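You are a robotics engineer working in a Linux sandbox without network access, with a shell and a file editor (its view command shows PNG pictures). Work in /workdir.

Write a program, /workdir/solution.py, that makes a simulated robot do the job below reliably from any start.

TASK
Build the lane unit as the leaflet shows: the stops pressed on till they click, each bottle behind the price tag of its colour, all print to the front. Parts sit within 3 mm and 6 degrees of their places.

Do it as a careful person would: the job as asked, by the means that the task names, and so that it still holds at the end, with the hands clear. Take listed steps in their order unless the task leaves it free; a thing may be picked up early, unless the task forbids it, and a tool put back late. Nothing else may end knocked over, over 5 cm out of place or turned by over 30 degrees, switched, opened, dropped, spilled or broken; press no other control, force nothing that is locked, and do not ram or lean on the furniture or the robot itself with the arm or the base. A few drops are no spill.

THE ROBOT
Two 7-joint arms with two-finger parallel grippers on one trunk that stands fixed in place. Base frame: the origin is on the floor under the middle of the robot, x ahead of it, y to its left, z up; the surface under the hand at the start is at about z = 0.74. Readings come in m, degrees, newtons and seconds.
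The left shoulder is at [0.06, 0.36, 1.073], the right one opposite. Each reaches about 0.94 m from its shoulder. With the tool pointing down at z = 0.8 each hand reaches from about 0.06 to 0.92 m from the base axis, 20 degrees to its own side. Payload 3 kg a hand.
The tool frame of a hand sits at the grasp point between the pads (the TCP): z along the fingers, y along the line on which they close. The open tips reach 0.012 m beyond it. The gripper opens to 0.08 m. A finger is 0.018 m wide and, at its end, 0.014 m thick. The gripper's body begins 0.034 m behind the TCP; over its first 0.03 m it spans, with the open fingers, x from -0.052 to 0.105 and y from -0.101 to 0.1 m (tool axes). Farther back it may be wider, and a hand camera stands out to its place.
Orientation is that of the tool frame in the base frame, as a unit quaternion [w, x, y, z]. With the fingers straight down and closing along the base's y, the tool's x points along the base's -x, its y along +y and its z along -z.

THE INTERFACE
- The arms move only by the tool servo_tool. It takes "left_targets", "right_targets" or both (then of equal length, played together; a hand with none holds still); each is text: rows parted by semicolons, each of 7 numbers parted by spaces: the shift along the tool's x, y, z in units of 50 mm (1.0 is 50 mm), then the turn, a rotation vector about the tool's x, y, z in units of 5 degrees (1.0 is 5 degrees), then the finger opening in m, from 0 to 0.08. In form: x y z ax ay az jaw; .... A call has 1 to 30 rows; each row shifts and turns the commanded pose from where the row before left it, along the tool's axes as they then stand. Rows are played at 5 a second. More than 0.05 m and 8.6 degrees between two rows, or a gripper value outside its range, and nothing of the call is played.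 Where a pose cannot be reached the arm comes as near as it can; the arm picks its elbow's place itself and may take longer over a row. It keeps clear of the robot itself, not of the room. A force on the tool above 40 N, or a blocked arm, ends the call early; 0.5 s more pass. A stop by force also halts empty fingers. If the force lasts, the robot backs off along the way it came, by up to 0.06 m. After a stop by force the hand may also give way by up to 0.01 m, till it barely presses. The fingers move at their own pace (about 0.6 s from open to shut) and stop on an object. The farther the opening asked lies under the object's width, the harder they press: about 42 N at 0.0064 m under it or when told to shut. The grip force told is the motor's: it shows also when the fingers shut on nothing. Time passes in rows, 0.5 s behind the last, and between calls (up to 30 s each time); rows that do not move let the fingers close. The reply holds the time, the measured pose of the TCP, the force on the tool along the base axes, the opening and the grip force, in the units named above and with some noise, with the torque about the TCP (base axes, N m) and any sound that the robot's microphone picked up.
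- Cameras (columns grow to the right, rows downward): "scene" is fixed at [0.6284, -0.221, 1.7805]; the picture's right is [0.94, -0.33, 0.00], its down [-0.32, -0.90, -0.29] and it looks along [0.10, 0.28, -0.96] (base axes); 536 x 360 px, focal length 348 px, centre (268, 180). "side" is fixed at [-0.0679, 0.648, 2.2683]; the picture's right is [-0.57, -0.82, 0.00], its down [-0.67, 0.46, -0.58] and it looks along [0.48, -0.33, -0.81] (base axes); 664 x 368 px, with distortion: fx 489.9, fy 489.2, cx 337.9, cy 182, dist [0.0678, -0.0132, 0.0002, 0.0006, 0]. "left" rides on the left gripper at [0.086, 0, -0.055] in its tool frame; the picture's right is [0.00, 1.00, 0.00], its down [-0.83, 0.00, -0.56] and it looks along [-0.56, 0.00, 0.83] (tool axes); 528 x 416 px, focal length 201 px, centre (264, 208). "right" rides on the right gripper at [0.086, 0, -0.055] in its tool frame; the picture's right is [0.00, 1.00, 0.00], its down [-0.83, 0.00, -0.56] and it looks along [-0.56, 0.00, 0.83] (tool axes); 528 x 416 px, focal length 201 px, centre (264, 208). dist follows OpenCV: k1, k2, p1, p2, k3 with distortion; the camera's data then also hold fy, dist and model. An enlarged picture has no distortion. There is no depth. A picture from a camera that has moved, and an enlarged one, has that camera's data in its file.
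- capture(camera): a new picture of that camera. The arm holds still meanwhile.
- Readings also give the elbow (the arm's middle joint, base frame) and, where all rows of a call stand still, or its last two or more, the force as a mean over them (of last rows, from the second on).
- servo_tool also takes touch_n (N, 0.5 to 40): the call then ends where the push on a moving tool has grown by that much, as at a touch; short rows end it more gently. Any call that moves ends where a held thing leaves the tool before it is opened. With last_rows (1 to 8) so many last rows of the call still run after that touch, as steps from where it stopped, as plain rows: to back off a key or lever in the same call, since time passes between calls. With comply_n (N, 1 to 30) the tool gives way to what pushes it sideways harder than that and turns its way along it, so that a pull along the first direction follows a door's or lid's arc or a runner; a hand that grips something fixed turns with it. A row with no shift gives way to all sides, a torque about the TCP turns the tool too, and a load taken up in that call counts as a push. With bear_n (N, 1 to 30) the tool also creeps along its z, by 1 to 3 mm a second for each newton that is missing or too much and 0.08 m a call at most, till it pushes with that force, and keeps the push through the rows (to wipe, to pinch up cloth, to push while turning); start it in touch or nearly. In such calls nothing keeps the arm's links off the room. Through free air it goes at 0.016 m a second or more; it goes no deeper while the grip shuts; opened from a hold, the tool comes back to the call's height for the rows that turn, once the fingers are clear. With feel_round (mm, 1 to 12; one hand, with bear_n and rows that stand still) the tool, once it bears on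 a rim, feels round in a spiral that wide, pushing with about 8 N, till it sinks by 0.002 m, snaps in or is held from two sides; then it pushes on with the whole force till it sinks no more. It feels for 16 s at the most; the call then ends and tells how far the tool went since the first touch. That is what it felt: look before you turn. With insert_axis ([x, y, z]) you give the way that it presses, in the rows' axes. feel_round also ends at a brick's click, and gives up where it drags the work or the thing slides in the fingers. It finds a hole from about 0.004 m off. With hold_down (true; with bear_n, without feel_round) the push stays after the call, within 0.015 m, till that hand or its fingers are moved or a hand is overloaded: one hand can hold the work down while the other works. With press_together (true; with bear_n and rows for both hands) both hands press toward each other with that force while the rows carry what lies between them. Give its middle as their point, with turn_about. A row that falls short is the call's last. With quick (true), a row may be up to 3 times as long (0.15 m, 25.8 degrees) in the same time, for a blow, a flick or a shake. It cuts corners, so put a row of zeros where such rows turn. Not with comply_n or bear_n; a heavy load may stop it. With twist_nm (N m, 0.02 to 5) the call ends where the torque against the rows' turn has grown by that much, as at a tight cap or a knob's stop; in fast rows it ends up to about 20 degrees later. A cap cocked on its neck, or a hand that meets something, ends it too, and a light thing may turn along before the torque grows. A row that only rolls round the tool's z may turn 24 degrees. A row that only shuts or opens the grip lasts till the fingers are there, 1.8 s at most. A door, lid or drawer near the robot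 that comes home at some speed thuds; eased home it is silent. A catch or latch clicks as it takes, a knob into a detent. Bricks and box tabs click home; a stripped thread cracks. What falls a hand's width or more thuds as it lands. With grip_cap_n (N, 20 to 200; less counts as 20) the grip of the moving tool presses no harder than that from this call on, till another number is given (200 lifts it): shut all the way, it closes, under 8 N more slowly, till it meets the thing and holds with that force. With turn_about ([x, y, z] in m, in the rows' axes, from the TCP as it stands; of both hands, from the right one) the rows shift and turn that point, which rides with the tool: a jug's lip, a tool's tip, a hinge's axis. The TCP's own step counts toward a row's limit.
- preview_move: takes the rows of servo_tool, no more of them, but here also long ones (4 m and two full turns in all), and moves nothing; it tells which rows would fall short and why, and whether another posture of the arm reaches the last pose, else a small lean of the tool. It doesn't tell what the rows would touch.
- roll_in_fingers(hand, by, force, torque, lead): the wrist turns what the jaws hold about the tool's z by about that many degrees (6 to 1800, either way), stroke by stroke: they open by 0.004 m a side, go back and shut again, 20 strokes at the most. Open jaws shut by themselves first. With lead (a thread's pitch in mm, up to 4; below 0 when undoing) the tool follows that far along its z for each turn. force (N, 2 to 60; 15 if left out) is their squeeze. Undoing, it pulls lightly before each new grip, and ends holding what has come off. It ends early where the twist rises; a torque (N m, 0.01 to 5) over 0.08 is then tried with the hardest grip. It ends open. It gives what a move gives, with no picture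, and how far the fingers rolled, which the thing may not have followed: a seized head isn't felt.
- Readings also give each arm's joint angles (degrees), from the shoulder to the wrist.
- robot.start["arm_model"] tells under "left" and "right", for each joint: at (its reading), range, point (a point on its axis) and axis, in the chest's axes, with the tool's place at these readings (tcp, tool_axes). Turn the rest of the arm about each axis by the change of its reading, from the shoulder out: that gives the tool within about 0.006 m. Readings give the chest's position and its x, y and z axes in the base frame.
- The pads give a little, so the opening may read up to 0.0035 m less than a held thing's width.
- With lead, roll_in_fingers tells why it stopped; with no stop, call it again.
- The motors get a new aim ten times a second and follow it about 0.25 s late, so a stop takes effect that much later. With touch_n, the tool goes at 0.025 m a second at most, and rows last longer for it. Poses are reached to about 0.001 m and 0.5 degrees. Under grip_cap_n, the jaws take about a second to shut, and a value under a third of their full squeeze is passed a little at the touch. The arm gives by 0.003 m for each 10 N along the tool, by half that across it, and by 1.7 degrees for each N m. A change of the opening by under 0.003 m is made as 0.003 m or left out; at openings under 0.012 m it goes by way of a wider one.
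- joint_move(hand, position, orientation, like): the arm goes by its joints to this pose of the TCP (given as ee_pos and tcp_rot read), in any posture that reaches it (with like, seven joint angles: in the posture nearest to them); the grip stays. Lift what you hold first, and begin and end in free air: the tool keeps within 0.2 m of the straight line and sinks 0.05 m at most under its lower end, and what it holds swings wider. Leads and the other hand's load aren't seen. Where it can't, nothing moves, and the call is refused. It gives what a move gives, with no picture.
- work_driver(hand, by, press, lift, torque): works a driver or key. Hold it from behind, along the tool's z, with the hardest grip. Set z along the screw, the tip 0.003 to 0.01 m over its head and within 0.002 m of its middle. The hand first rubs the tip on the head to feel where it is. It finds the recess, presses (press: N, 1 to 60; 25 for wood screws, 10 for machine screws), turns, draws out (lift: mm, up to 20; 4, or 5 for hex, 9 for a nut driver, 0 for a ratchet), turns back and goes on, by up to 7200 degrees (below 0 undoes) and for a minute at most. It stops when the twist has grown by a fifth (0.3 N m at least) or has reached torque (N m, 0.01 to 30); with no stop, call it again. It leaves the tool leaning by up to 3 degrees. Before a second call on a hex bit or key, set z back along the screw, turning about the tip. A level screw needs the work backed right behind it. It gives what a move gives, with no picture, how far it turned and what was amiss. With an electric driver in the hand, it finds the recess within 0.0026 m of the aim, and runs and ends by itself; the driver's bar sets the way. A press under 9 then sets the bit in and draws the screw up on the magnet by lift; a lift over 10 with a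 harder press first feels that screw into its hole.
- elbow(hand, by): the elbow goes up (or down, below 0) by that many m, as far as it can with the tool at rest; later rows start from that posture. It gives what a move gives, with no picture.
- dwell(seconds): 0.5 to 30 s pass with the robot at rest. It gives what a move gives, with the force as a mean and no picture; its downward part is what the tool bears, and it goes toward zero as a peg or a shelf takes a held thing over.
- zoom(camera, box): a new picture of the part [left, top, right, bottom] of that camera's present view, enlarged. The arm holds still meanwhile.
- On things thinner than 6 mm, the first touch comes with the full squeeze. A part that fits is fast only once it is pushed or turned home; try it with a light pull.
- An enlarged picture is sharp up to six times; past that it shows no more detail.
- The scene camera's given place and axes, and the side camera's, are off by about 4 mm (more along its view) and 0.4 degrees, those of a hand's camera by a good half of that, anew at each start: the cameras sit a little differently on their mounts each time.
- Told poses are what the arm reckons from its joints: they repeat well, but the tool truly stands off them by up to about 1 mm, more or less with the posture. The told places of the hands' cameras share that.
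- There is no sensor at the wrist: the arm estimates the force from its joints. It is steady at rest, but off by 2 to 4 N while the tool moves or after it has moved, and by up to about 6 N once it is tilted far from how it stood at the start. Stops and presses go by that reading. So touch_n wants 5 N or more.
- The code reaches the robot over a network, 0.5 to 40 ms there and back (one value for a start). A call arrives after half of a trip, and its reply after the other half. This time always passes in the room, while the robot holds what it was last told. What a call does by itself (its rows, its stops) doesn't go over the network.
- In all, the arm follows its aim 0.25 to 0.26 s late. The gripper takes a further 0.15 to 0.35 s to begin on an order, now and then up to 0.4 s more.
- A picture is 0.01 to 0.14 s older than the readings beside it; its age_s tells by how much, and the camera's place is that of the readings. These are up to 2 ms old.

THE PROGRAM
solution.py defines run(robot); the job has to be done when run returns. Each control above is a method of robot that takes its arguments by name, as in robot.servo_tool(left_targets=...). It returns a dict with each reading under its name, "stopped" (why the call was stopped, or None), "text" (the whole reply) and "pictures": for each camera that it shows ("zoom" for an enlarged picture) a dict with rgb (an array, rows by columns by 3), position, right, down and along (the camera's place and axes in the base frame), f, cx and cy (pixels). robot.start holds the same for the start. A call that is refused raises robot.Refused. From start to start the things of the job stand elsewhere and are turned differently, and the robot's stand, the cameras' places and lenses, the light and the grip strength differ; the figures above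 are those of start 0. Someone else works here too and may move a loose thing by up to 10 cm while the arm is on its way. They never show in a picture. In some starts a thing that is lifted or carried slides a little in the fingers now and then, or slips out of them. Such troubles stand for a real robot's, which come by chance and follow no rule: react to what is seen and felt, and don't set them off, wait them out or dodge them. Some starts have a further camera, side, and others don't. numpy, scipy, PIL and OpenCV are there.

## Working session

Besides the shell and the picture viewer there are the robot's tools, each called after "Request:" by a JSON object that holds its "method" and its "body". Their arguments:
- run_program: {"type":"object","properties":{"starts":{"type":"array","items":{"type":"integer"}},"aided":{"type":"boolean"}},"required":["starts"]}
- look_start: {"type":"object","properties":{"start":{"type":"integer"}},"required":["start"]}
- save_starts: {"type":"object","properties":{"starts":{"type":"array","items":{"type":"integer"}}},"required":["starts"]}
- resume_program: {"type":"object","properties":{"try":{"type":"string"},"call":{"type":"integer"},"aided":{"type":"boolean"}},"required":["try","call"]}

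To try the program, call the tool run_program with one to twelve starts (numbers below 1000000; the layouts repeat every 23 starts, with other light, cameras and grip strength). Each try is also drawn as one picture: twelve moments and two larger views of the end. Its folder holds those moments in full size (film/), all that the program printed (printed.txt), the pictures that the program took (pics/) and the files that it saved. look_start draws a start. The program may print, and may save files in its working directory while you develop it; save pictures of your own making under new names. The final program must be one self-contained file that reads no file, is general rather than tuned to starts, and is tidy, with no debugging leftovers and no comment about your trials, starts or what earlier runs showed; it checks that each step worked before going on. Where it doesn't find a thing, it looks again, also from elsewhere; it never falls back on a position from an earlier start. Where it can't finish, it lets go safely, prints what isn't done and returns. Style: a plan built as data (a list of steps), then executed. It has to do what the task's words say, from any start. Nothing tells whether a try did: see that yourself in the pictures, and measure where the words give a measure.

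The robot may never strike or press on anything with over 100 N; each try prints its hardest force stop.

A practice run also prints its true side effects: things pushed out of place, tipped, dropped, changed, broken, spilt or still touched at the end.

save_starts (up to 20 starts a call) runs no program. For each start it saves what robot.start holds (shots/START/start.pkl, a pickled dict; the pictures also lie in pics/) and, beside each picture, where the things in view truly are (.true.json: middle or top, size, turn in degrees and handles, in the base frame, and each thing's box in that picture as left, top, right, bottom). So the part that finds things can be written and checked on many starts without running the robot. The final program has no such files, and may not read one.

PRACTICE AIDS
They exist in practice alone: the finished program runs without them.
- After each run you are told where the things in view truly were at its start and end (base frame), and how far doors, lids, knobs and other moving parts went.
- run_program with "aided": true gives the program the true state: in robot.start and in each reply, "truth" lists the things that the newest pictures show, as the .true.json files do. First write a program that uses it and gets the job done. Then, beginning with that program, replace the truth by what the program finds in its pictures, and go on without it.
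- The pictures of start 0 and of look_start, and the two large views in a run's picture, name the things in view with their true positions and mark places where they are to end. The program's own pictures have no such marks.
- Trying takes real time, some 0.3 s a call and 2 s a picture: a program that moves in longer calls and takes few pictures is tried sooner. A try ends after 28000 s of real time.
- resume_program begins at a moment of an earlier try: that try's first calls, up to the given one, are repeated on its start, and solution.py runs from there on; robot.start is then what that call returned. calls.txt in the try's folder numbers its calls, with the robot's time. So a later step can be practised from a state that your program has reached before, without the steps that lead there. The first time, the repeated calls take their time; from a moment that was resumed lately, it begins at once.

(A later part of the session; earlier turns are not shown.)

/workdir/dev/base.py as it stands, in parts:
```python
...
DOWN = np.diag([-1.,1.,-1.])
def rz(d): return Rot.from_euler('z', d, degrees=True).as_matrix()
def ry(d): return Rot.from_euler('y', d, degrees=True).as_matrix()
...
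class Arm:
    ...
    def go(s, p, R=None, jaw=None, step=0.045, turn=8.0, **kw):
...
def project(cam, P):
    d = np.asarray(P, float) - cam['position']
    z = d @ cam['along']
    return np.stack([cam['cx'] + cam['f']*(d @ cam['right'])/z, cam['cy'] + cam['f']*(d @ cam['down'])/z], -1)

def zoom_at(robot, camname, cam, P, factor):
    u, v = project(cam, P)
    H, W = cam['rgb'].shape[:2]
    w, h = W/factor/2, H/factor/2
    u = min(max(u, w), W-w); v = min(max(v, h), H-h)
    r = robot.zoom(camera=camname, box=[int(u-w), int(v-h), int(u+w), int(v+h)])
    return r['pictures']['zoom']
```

Request:
{"method": "run_program", "body": {"starts": [0]}}

```text
start 0: the program ran to its end; ended at 5 s after 16 calls; force stops 0; side effects: none; picture: runs/003_start0/film.png
truly, at the start (base frame, m): lane divider middle [0.665, 0.437, 0.77], turned -90.0 degrees; lane divider middle [0.665, 0.392, 0.77], turned -90.0 degrees; lane divider middle [0.665, 0.347, 0.77], turned -90.0 degrees; lane divider middle [0.665, 0.302, 0.77], turned -90.0 degrees; front fence middle [0.802, 0.38, 0.764], turned -90.0 degrees; back board middle [0.868, 0.38, 0.821], turned -90.0 degrees; price tag middle [0.745, -0.26, 0.763], turned -90.0 degrees; small shampoo bottle middle [0.838, -0.194, 0.791], turned -56.0 degrees; price tag middle [0.745, -0.11, 0.763], turned -90.0 degrees; small conditioner bottle middle [0.943, -0.192, 0.791], turned -132.0 degrees; price tag middle [0.745, -0.185, 0.763], turned -90.0 degrees; small conditioner bottle middle [0.819, -0.08, 0.791], turned -99.0 degrees; lane stop middle [0.644, -0.044, 0.77], turned -66.0 degrees; lane stop middle [0.682, -0.169, 0.77], turned -70.0 degrees; lane stop middle [0.632, -0.292, 0.77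], turned -66.0 degrees; lane unit base middle [0.765, 0.1, 0.755], turned -90.0 degrees
truly, at the end (base frame, m): lane divider middle [0.665, 0.437, 0.77], turned -90.0 degrees; lane divider middle [0.665, 0.392, 0.77], turned -90.0 degrees; lane divider middle [0.665, 0.347, 0.77], turned -90.0 degrees; lane divider middle [0.665, 0.302, 0.77], turned -90.0 degrees; front fence middle [0.802, 0.38, 0.764], turned -90.0 degrees; back board middle [0.868, 0.38, 0.821], turned -90.0 degrees; price tag middle [0.745, -0.26, 0.763], turned -90.0 degrees; small shampoo bottle middle [0.838, -0.194, 0.791], turned -56.0 degrees; price tag middle [0.745, -0.11, 0.763], turned -90.0 degrees; small conditioner bottle middle [0.943, -0.192, 0.791], turned -132.0 degrees; price tag middle [0.745, -0.185, 0.763], turned -90.0 degrees; small conditioner bottle middle [0.819, -0.08, 0.791], turned -99.0 degrees; lane stop middle [0.644, -0.044, 0.77], turned -66.0 degrees; lane stop middle [0.682, -0.169, 0.77], turned -70.0 degrees; lane stop middle [0.632, -0.292, 0.77], turned -66.0 degrees; lane unit base middle [0.765, 0.1, 0.755], turned -90.0 degrees
left go [0.55 0.45 1.1 ] -> [0.5491 0.4508 1.1004] f [-1.  -1.6 -0.1] op 0.08 None
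time: 1.8
left_ee_pos: [0.5491, 0.4508, 1.1004]
left_tcp_rot: [0.002, 0.001, 1.0, -0.002]
left_ft_force: [-1.0, -1.6, -0.1]
left_wrist_torque: [0.34, -0.17, -0.05]
left_opening: 0.08
left_grip_force: 0.0
left_joint angles: [-4.4, -10.0, -5.9, 125.5, -0.9, 64.3, -9.9]
left_elbow: [0.0849, 0.37, 1.398]
right_ee_pos: [0.5425, -0.2159, 1.0766]
right_tcp_rot: [0.0, 0.001, 1.0, 0.0]
right_ft_force: [1.5, -1.9, 0.8]
right_wrist_torque: [0.12, -0.12, -0.01]
right_opening: 0.08
right_grip_force: 0.1
right_joint angles: [10.9, -7.8, 5.6, 126.6, 0.9, 61.1, 16.1]
right_elbow: [0.0971, -0.345, 1.397]
left joints allow a turn about the tool's z of: [200.0, -130.0]
chest position: [0.0003, -0.0001, 1.073]
chest axes: [[1.0, 0.0, -0.0001], [0.0, 1.0, 0.0001], [0.0001, -0.0001, 1.0]] []
right go [0.76 0.05 1.  ] -> [0.7587 0.0513 1.0005] f [-0.2 -0.3  1. ] op 0.08 None
time: 4.0
left_ee_pos: [0.5498, 0.4505, 1.1004]
left_tcp_rot: [0.001, 0.0, 1.0, 0.0]
left_ft_force: [-0.6, 0.2, 0.3]
left_wrist_torque: [0.14, -0.12, 0.0]
left_opening: 0.08
left_grip_force: 0.0
left_joint angles: [-4.4, -9.8, -5.8, 125.3, -1.0, 64.3, -9.7]
left_elbow: [0.0858, 0.3698, 1.3981]
right_ee_pos: [0.7587, 0.0513, 1.0005]
right_tcp_rot: [0.172, -0.003, 0.985, 0.001]
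right_ft_force: [-0.2, -0.3, 1.0]
right_wrist_torque: [0.06, -0.24, -0.17]
right_opening: 0.08
right_grip_force: 0.1
right_joint angles: [27.7, 44.7, 6.8, 67.6, -19.0, 52.3, 41.2]
right_elbow: [0.3039, -0.221, 1.2399]
right joints allow a turn about the tool's z of: [90.0, -260.0]
chest position: [0.0002, 0.0003, 1.073]
chest axes: [[1.0, 0.0002, 0.0], [-0.0002, 1.0, -0.0002], [0.0, 0.0002, 1.0]] []
taken
2.00 times; it has an f, cx and cy of its own {'position': array([0.6596, 0.0511, 1.0221]), 'right': array([-0.004 ,  1.    ,  0.0032]), 'down': array([ 5.880e-01, -3.000e-04,  8.089e-01]), 'along': array([ 0.8089,  0.0052, -0.588 ]), 'f': 402.4, 'cx': 264.0, 'cy': 56.0, 'age_s': 0.032, 'rgb': (416, 528, 3)}
3.00 times; it has an f, cx and cy of its own {'position': array([0.6598, 0.051 , 1.0219]), 'right': array([-0.0043,  1.    ,  0.0032]), 'down': array([ 5.879e-01, -1.000e-04,  8.090e-01]), 'along': array([ 0.809 ,  0.0055, -0.5879]), 'f': 603.6, 'cx': 264.0, 'cy': 25.0, 'age_s': 0.029, 'rgb': (416, 528, 3)}
right go [0.8  0.05 0.98] -> [0.7907 0.0492 0.9844] f [ 0.  -0.9  1.4] op 0.08 None
```

```bash
cd /workdir; ls -R runs/003_start0 | head -70; cat runs/003_start0/calls.txt | cut -c1-200; cat > dev/mont.py <<'E'
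import sys
from PIL import Image, ImageDraw
out=sys.argv[1]; cols=int(sys.argv[2]); fs=sys.argv[3:]
ims=[Image.open(f).convert('RGB') for f in fs]
w=max(i.size[0] for i in ims); h=max(i.size[1] for i in ims)
W=Image.new('RGB',(w*cols,h*((len(ims)+cols-1)//cols)))
for k,im in enumerate(ims):
    ImageDraw.Draw(im).text((3,3),fs[k].split('/')[-1],fill=(255,0,0))
    W.paste(im,((k%cols)*w,(k//cols)*h))
W.save(out)
E
python3 dev/mont.py /tmp/m.png 3 $(ls runs/003_start0/pics/*.png | grep -v 000_)
```

```text
runs/003_start0:
calls.txt
film
film.png
pics
printed.txt
solution.py

runs/003_start0/film:
00_0s.png
01_0s.png
02_0s.png
03_5s.png
04_5s.png
05_5s.png
06_5s.png
07_5s.png
08_5s.png
09_5s.png
10_5s.png
11_5s.png

runs/003_start0/pics:
000_left.json
000_left.png
000_right.json
000_right.png
000_scene.json
000_scene.png
000_side.json
000_side.png
003_right.json
003_right.png
004_zoom.json
004_zoom.png
005_zoom.json
005_zoom.png
008_right.json
008_right.png
009_zoom.json
009_zoom.png
010_zoom.json
010_zoom.png
011_zoom.json
011_zoom.png
012_zoom.json
012_zoom.png
013_zoom.json
013_zoom.png
014_zoom.json
014_zoom.png
015_zoom.json
015_zoom.png
016_zoom.json
016_zoom.png
017_zoom.json
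017_zoom.png
1 1.8 s servo_tool
2 4.0 s servo_tool
3 4.0 s capture
4 4.0 s zoom
5 4.0 s zoom
6 5.3 s servo_tool
7 5.3 s capture
8 5.3 s zoom
9 5.3 s zoom
10 5.3 s zoom
11 5.4 s zoom
12 5.4 s zoom
13 5.4 s zoom
14 5.4 s zoom
15 5.5 s zoom
16 5.5 s zoom
```

View /tmp/m.png

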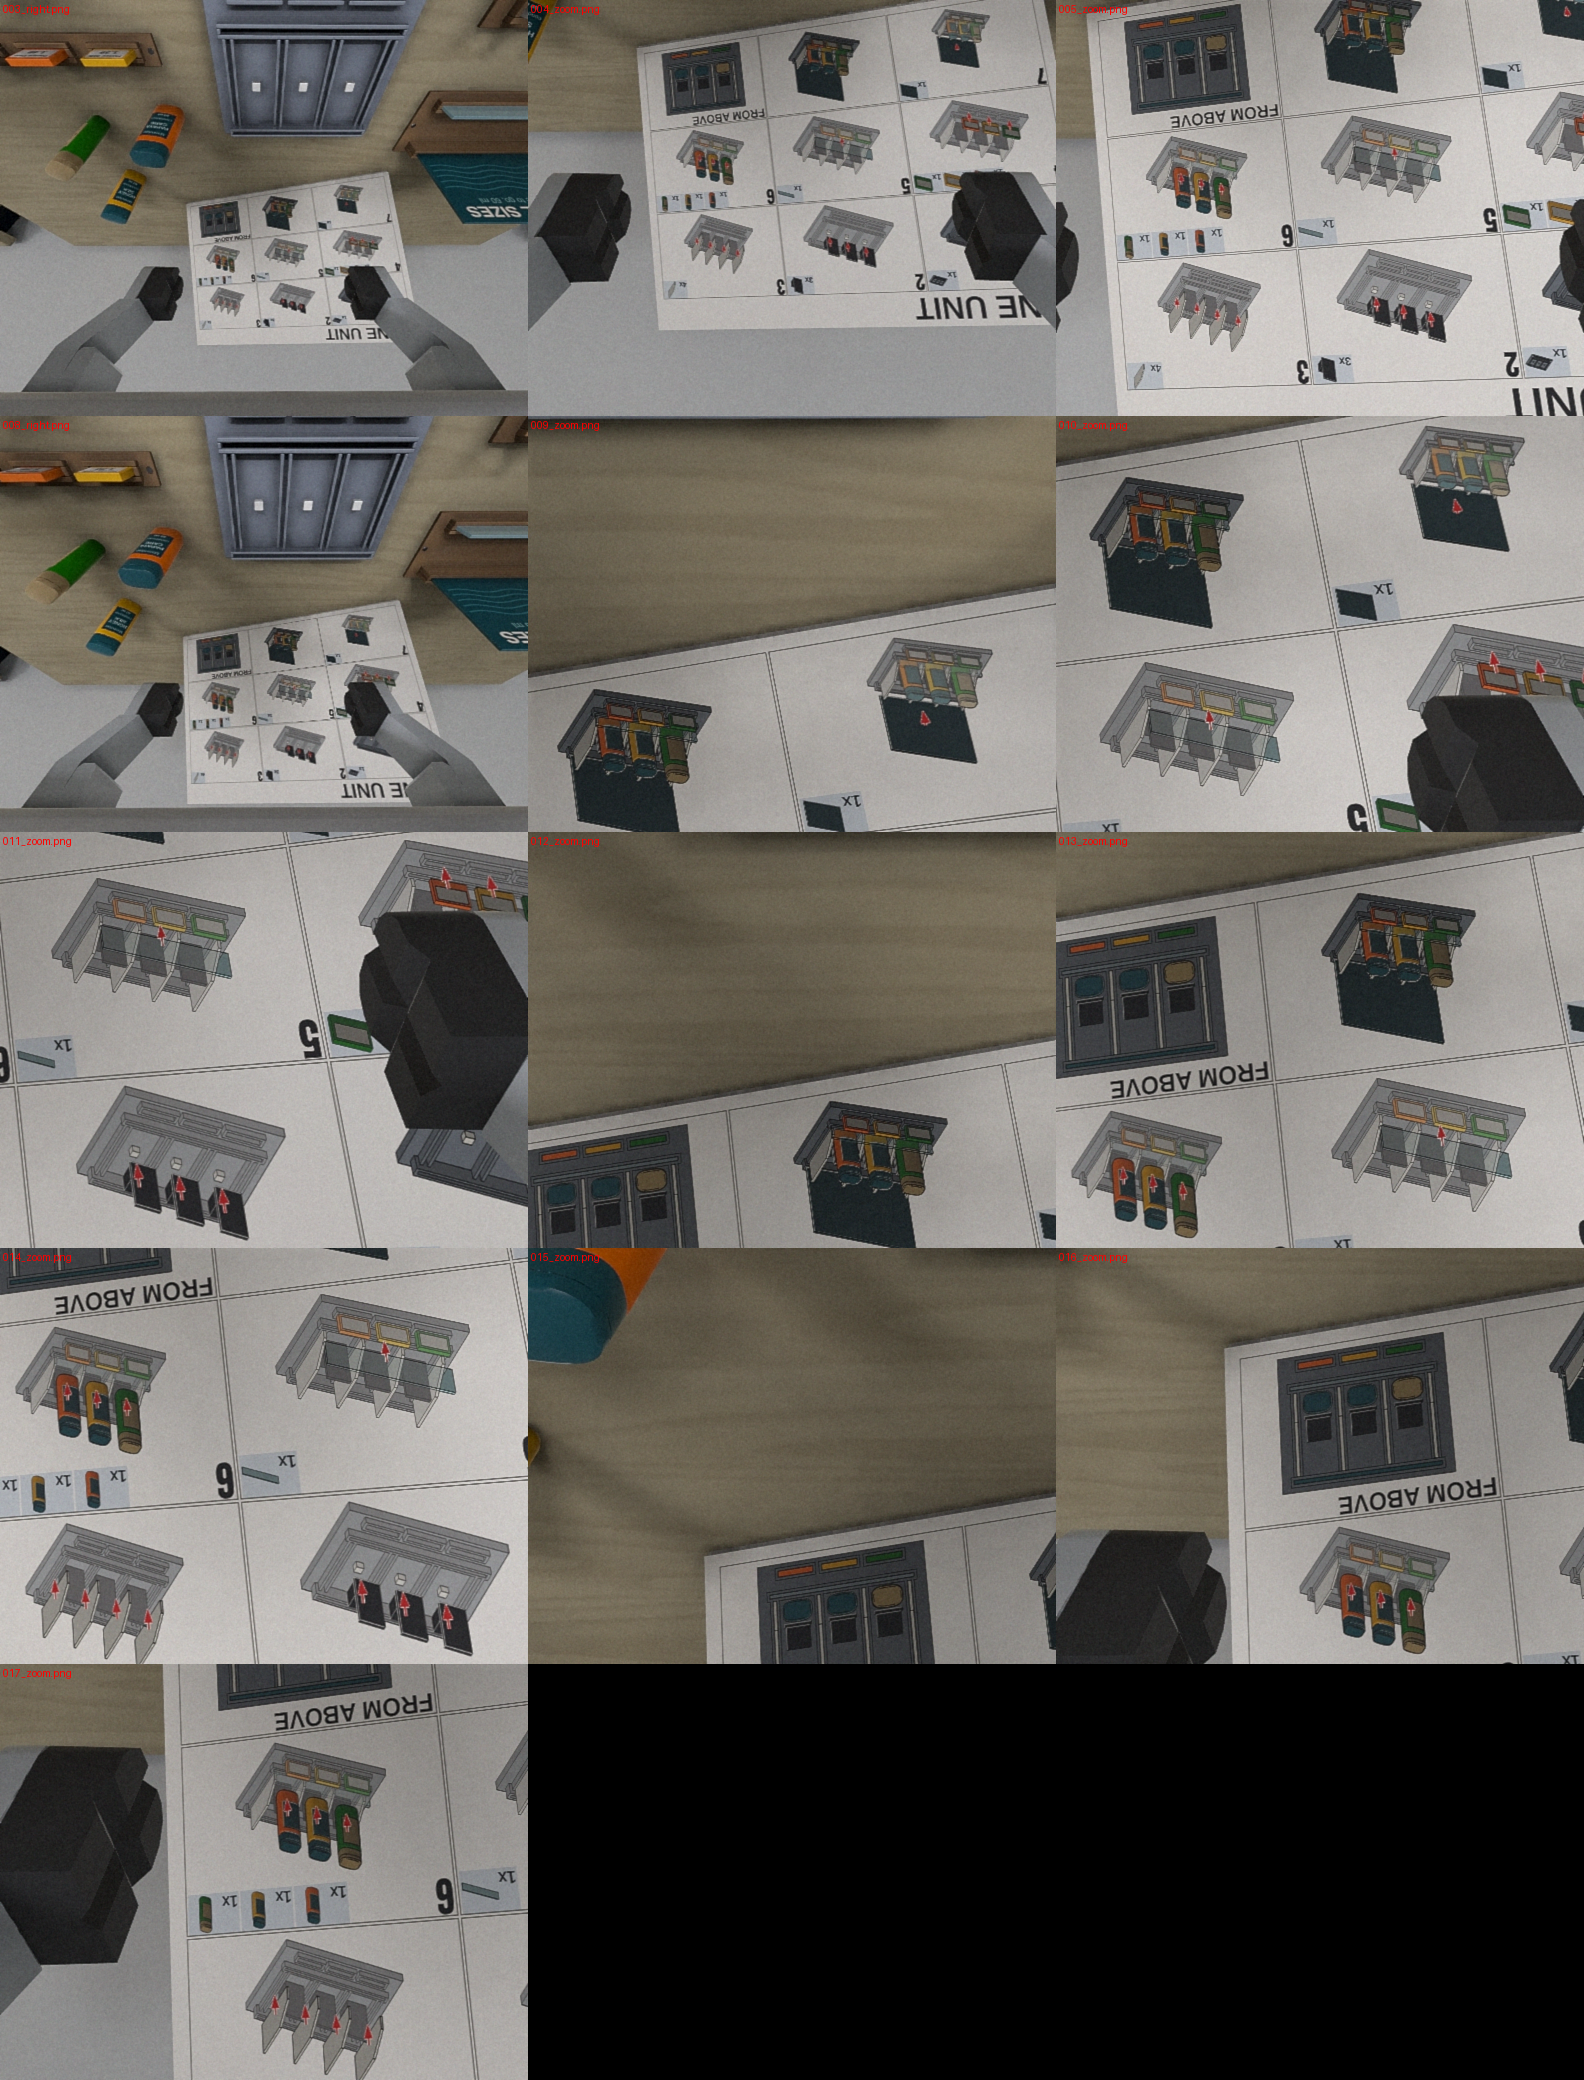

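```bash
cd /workdir; python3 -c "
from PIL import Image
fs=['010','011','014','016']
W=Image.new('RGB',(528*3,416*3))
for k,f in enumerate(fs):
    im=Image.open(f'runs/003_start0/pics/{f}_zoom.png').rotate(180).resize((792,624),Image.LANCZOS)
    W.paste(im,((k%2)*792,(k//2)*624))
W.save('/tmp/m.png')
"
cat > /tmp/lf.py <<'E'
import pickle,json,glob,numpy as np,cv2,sys
sys.path.insert(0,'dev')
from base import *
outs=[]
for i in range(23):
    s=pickle.load(open(f'shots/{i}/start.pkl','rb'))
    th=[t for f in glob.glob(f'shots/{i}/pics/*.true.json') for t in json.load(open(f))['things']]
    by=[t for t in th if t['name']=='back board'][0]['centre'][1]-0.28
    cam=s['pictures']['scene']
    X,Y=np.meshgrid(np.linspace(1.25,0.55,350),np.linspace(by+0.25,by-0.25,250),indexing='ij')
    uv=project(cam,np.stack([X,Y,0.76+0*X],-1)).astype(np.float32)
    im=cv2.remap(cam['rgb'],uv[...,0]-.5,uv[...,1]-.5,cv2.INTER_CUBIC)
    cv2.putText(im,str(i),(5,20),0,0.7,(255,0,0),2)
    outs.append(im)
outs.append(outs[0]*0)
M=np.vstack([np.hstack(outs[r*8:r*8+8]) for r in range(3)])
cv2.imwrite('/tmp/m2.png',M[...,::-1])
E
python3 /tmp/lf.py
```

```text
(no output)
```

View /tmp/m.png

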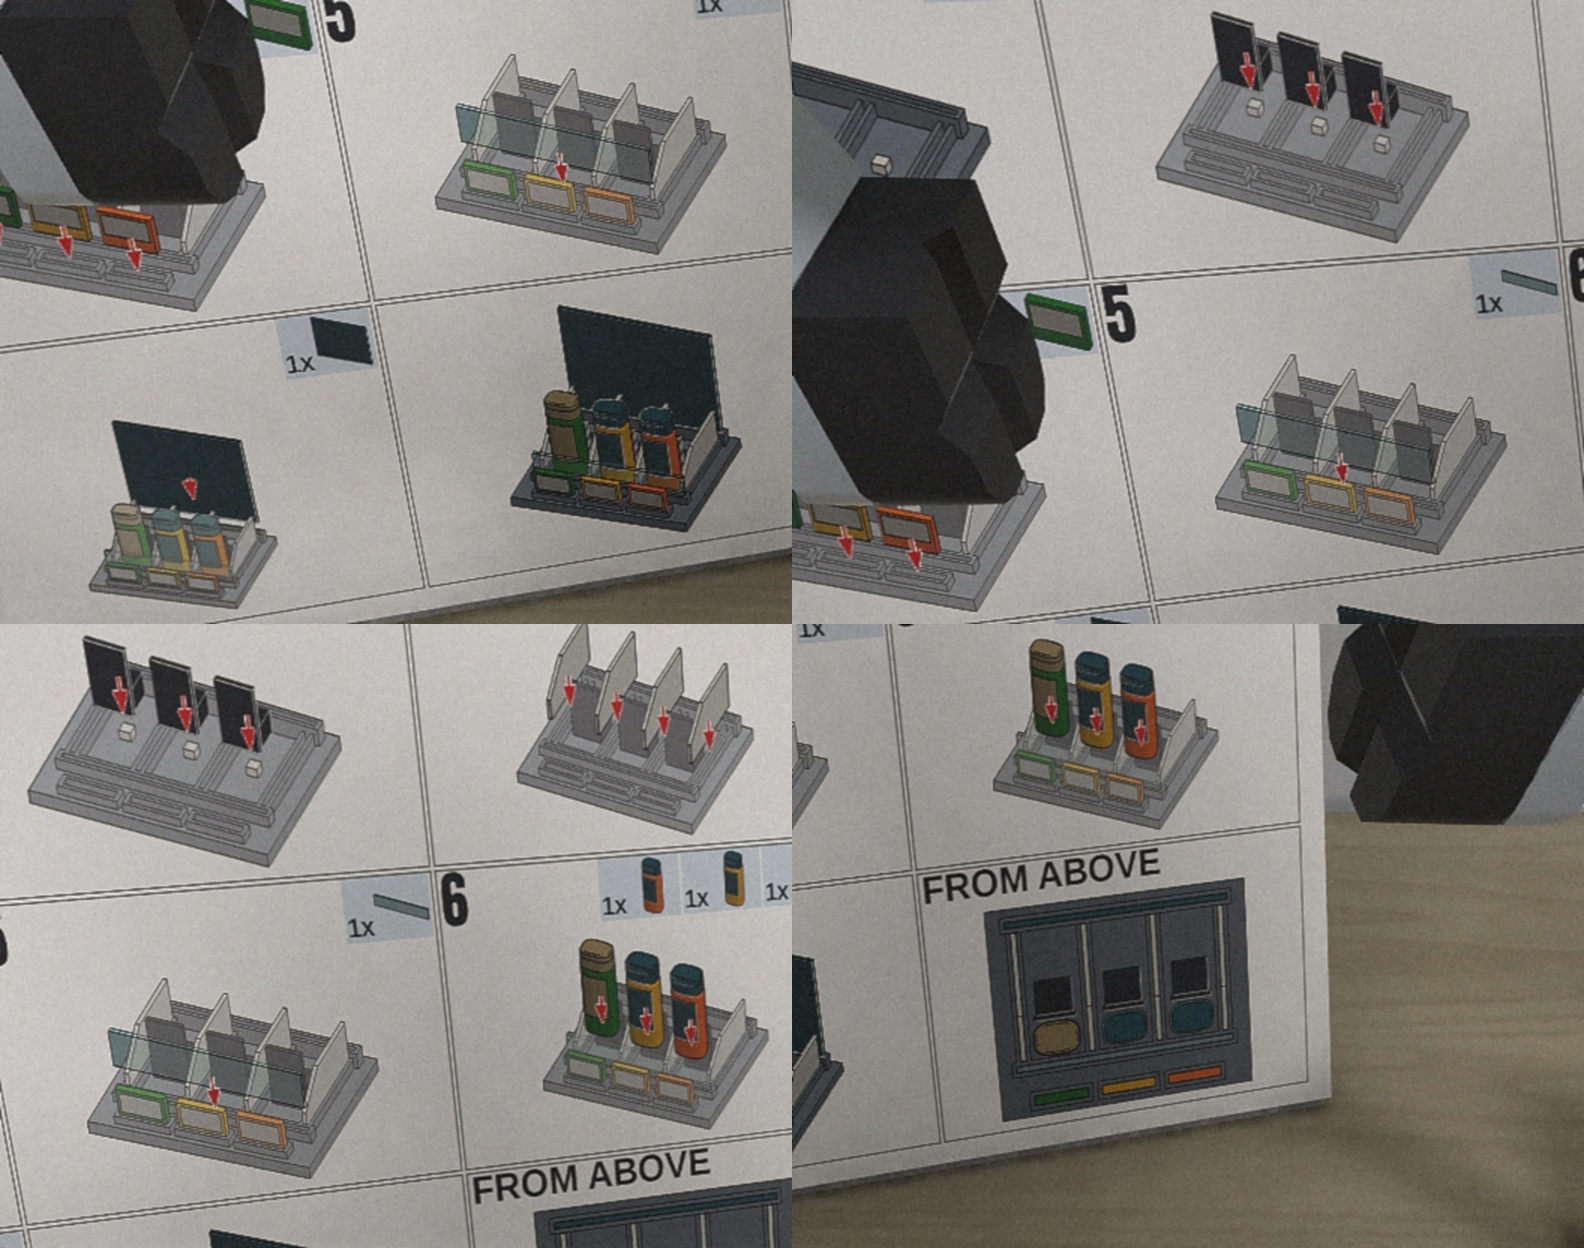

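View /tmp/m2.png

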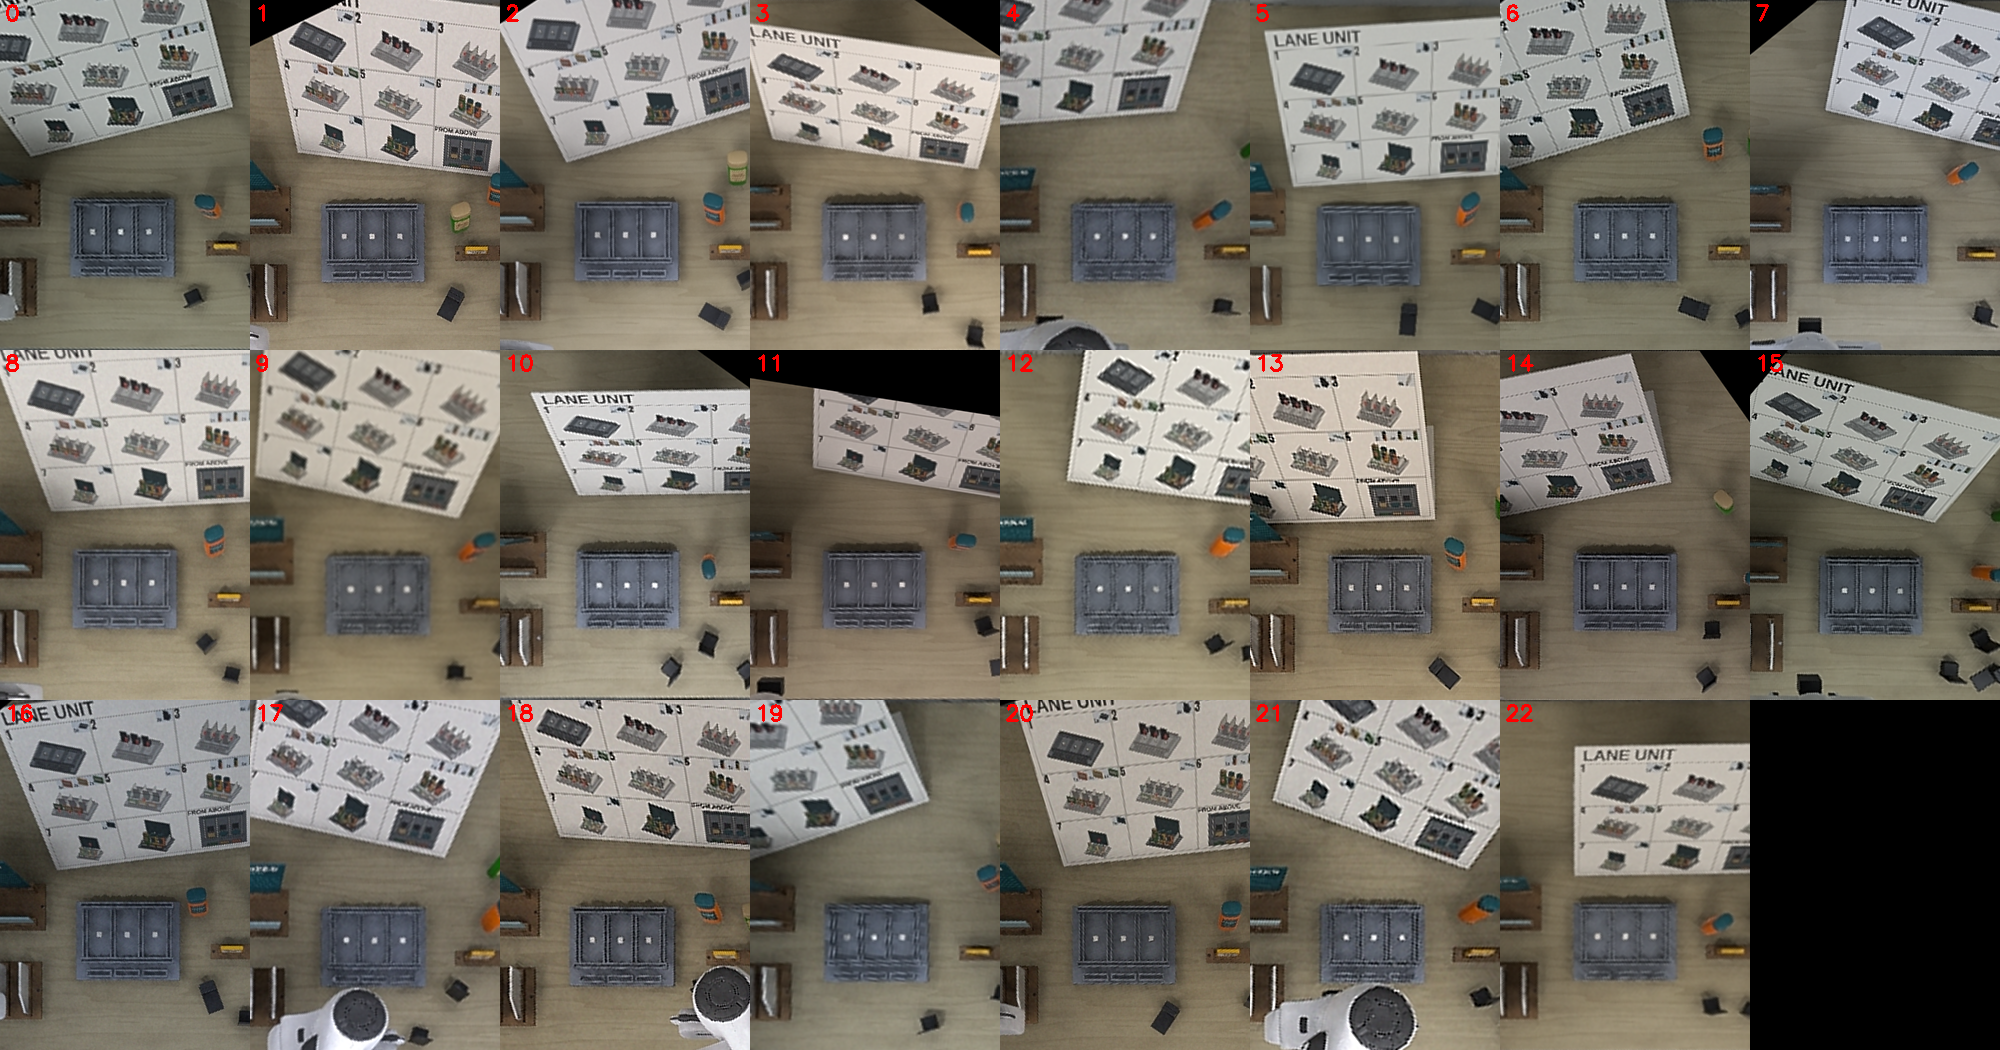

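```bash
cd /workdir; cat dev/base.py > solution.py; cat >> solution.py <<'E'

def look(robot, A, target, dist, tilt, yaw, zooms):
    """camera looks at target; tilt = lean of the tool (deg, forward), yaw about z"""
    R = rz(yaw) @ ry(-tilt) @ DOWN
    along = R @ np.array([-0.5625,0,0.8269])
    campos = np.array(target) - along*dist
    p = campos - R @ np.array([0.086,0,-0.055])
    A.go([A.p[0],A.p[1],max(A.p[2],p[2],0.93)])
    A.go([p[0],p[1],max(p[2],0.93)], R)
    A.go(p, R)
    robot.dwell(seconds=0.5)
    cam = robot.capture(camera=A.name)['pictures'][A.name]
    for P,f in zooms: zoom_at(robot, A.name, cam, P, f)

def run(robot):
    R = Arm(robot,'right'); L = Arm(robot,'left')
    b=np.array([0.765,0.1,0.755])
    look(robot, L, [0.665,0.37,0.77], 0.2, 0, 60, [([0.665,0.33,0.77],2.5)])
    look(robot, L, [0.80,0.38,0.79], 0.25, 15, 0, [([0.80,0.38,0.79],2)])
    look(robot, L, b, 0.2, -20, 0, [(b,2)]+[(b+[dx,dy,0],4) for dx in(-0.05,0.04) for dy in (-0.06,0.06)])
    look(robot, L, b, 0.2, 15, 0, [(b,2)]+[(b+[dx,dy,0],4) for dx in(-0.05,0.04) for dy in (-0.06,0.06)])
    look(robot, L, b, 0.2, 15, -70, [(b,2)]+[(b+[dx,dy,0],4) for dx in(-0.05,0.04) for dy in (-0.06,0.06)])
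    L.go([0.55,0.45,1.1], DOWN)
    s=[0.682,-0.169,0.77]
    look(robot, R, s, 0.18, 15, 20, [(s,3)])
    look(robot, R, s, 0.18, 15, 100, [(s,3)])
    look(robot, R, s, 0.18, -10, 160, [(s,3)])
    look(robot, R, [0.745,-0.185,0.77], 0.2, 15, 0, [([0.745,-0.185,0.77],3),([0.819,-0.08,0.79],3),([0.838,-0.194,0.79],3),([0.943,-0.192,0.79],4)])
E
```

```text
(no output)
```

Request:
{"method": "run_program", "body": {"starts": [0]}}

```text
start 0: the program ran to its end; ended at 50 s after 70 calls; force stops 0; side effects: none; picture: runs/004_start0/film.png
truly, at the start (base frame, m): lane divider middle [0.665, 0.437, 0.77], turned -90.0 degrees; lane divider middle [0.665, 0.392, 0.77], turned -90.0 degrees; lane divider middle [0.665, 0.347, 0.77], turned -90.0 degrees; lane divider middle [0.665, 0.302, 0.77], turned -90.0 degrees; front fence middle [0.802, 0.38, 0.764], turned -90.0 degrees; back board middle [0.868, 0.38, 0.821], turned -90.0 degrees; price tag middle [0.745, -0.26, 0.763], turned -90.0 degrees; small shampoo bottle middle [0.838, -0.194, 0.791], turned -56.0 degrees; price tag middle [0.745, -0.11, 0.763], turned -90.0 degrees; small conditioner bottle middle [0.943, -0.192, 0.791], turned -132.0 degrees; price tag middle [0.745, -0.185, 0.763], turned -90.0 degrees; small conditioner bottle middle [0.819, -0.08, 0.791], turned -99.0 degrees; lane stop middle [0.644, -0.044, 0.77], turned -66.0 degrees; lane stop middle [0.682, -0.169, 0.77], turned -70.0 degrees; lane stop middle [0.632, -0.292, 0.77], turned -66.0 degrees; lane unit base middle [0.765, 0.1, 0.755], turned -90.0 degrees
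truly, at the end (base frame, m): lane divider middle [0.665, 0.437, 0.77], turned -90.0 degrees; lane divider middle [0.665, 0.392, 0.77], turned -90.0 degrees; lane divider middle [0.665, 0.347, 0.77], turned -90.0 degrees; lane divider middle [0.665, 0.302, 0.77], turned -90.0 degrees; front fence middle [0.802, 0.38, 0.764], turned -90.0 degrees; back board middle [0.868, 0.38, 0.821], turned -90.0 degrees; price tag middle [0.745, -0.26, 0.763], turned -90.0 degrees; small shampoo bottle middle [0.838, -0.194, 0.791], turned -56.0 degrees; price tag middle [0.745, -0.11, 0.763], turned -90.0 degrees; small conditioner bottle middle [0.943, -0.192, 0.791], turned -132.0 degrees; price tag middle [0.745, -0.185, 0.763], turned -90.0 degrees; small conditioner bottle middle [0.819, -0.08, 0.791], turned -99.0 degrees; lane stop middle [0.644, -0.044, 0.77], turned -66.0 degrees; lane stop middle [0.682, -0.169, 0.77], turned -70.0 degrees; lane stop middle [0.632, -0.292, 0.77], turned -66.0 degrees; lane unit base middle [0.765, 0.1, 0.755], turned -90.0 degrees
.1  0.1] op 0.08 None
left go [0.6518 0.3471 0.93  ] -> [0.6518 0.3473 0.9297] f [-1.2 -0.4  0.6] op 0.08 None
left go [0.6518 0.3471 0.8804] -> [0.652  0.3473 0.8813] f [-2.1 -0.7  0.8] op 0.08 None
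left go [0.652  0.3473 0.93  ] -> [0.6516 0.347  0.9295] f [-0.2 -0.5 -0.4] op 0.08 None
left go [0.708 0.38  0.93 ] -> [0.7083 0.3803 0.9305] f [-1.6 -2.  -0.2] op 0.08 None
left go [0.708  0.38   0.9224] -> [0.7074 0.3795 0.9214] f [-2.1 -0.7  0.2] op 0.08 None
left go [0.7074 0.3795 0.93  ] -> [0.7077 0.3795 0.9303] f [-1.7 -0.8  0.5] op 0.08 None
left go [0.7779 0.1    0.93  ] -> [0.7676 0.1307 0.93  ] f [-0.8 -1.9  0.1] op 0.08 None
left go [0.7779 0.1    0.8678] -> [0.7679 0.1287 0.925 ] f [-1.6 -0.6 -0.1] op 0.08 None
left go [0.7679 0.1287 0.93  ] -> [0.7673 0.1279 0.9298] f [-1.8 -1.6  1.7] op 0.08 None
left go [0.7108 0.1    0.93  ] -> [0.7105 0.1003 0.9309] f [-0.8 -0.3 -0.7] op 0.08 None
left go [0.7108 0.1    0.8548] -> [0.7114 0.0998 0.8549] f [-0.8 -0.8  0.8] op 0.08 None
left go [0.7114 0.0998 0.93  ] -> [0.7112 0.0999 0.9296] f [-1.3 -1.1  0.8] op 0.08 None
left go [0.7465 0.1509 0.93  ] -> [0.7465 0.1517 0.9299] f [-1.3 -1.3 -1.5] op 0.08 None
left go [0.7465 0.1509 0.8548] -> [0.7468 0.1507 0.8556] f [-1.7 -0.7  0.2] op 0.08 None
left go [0.55 0.45 1.1 ] -> [0.5496 0.4499 1.0995] f [ 0.3 -0.4  1. ] op 0.08 None
right go [ 0.5426 -0.216   1.0765] -> [ 0.5428 -0.2156  1.0765] f [ 0.1 -0.5  1.4] op 0.08 None
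right go [ 0.6453 -0.1823  0.93  ] -> [ 0.6445 -0.1828  0.9307] f [-0.1  0.1  2. ] op 0.08 None
right go [ 0.6453 -0.1823  0.8567] -> [ 0.6462 -0.182   0.8558] f [ 0.8 -0.9  2.3] op 0.08 None
right go [ 0.6462 -0.182   0.93  ] -> [ 0.6462 -0.1816  0.9305] f [-0.5 -2.8  0.8] op 0.08 None
right go [ 0.6888 -0.2074  0.93  ] -> [ 0.6887 -0.2084  0.9297] f [-0.1  1.4  2.5] op 0.08 None
right go [ 0.6888 -0.2074  0.8567] -> [ 0.6884 -0.2064  0.8576] f [ 0.3 -0.7  0.3] op 0.08 None
right go [ 0.6884 -0.2064  0.93  ] -> [ 0.6888 -0.2072  0.9291] f [ 0.5 -0.7  1.1] op 0.08 None
right go [ 0.6808 -0.1686  0.93  ] -> [ 0.681  -0.1678  0.93  ] f [-0.2 -2.   2.1] op 0.08 None
right go [ 0.6808 -0.1686  0.8651] -> [ 0.6811 -0.1689  0.865 ] f [-1.  -0.9  1.4] op 0.08 None
right go [ 0.6811 -0.1689  0.93  ] -> [ 0.6806 -0.1685  0.9297] f [-0.4 -0.6  1.1] op 0.08 None
right go [ 0.6908 -0.185   0.93  ] -> [ 0.6911 -0.1846  0.9301] f [-1.  -0.3  1.5] op 0.08 None
right go [ 0.6908 -0.185   0.8698] -> [ 0.6909 -0.1851  0.8693] f [-0.2 -1.6  1.3] op 0.08 None
```

```bash
cd /workdir; cat > dev/mont.py <<'E'
import sys
from PIL import Image, ImageDraw
args=sys.argv[1:]
rot=False
if args[0]=='-r': rot=True; args=args[1:]
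out=args[0]; cols=int(args[1]); fs=args[2:]
ims=[Image.open(f).convert('RGB') for f in fs]
if rot: ims=[i.rotate(180) for i in ims]
w=max(i.size[0] for i in ims); h=max(i.size[1] for i in ims)
W=Image.new('RGB',(w*cols,h*((len(ims)+cols-1)//cols)))
for k,im in enumerate(ims):
    ImageDraw.Draw(im).text((3,3),fs[k].split('/')[-1],fill=(255,0,0))
    W.paste(im,((k%cols)*w,(k//cols)*h))
W.save(out)
E
ls runs/004_start0/pics/*zoom.png | wc -l;  python3 dev/mont.py -r /tmp/m.png 3 $(ls runs/004_start0/pics/*zoom.png | head -12); python3 dev/mont.py -r /tmp/m2.png 3 $(ls runs/004_start0/pics/*zoom.png | tail -12)
```

```text
24
```

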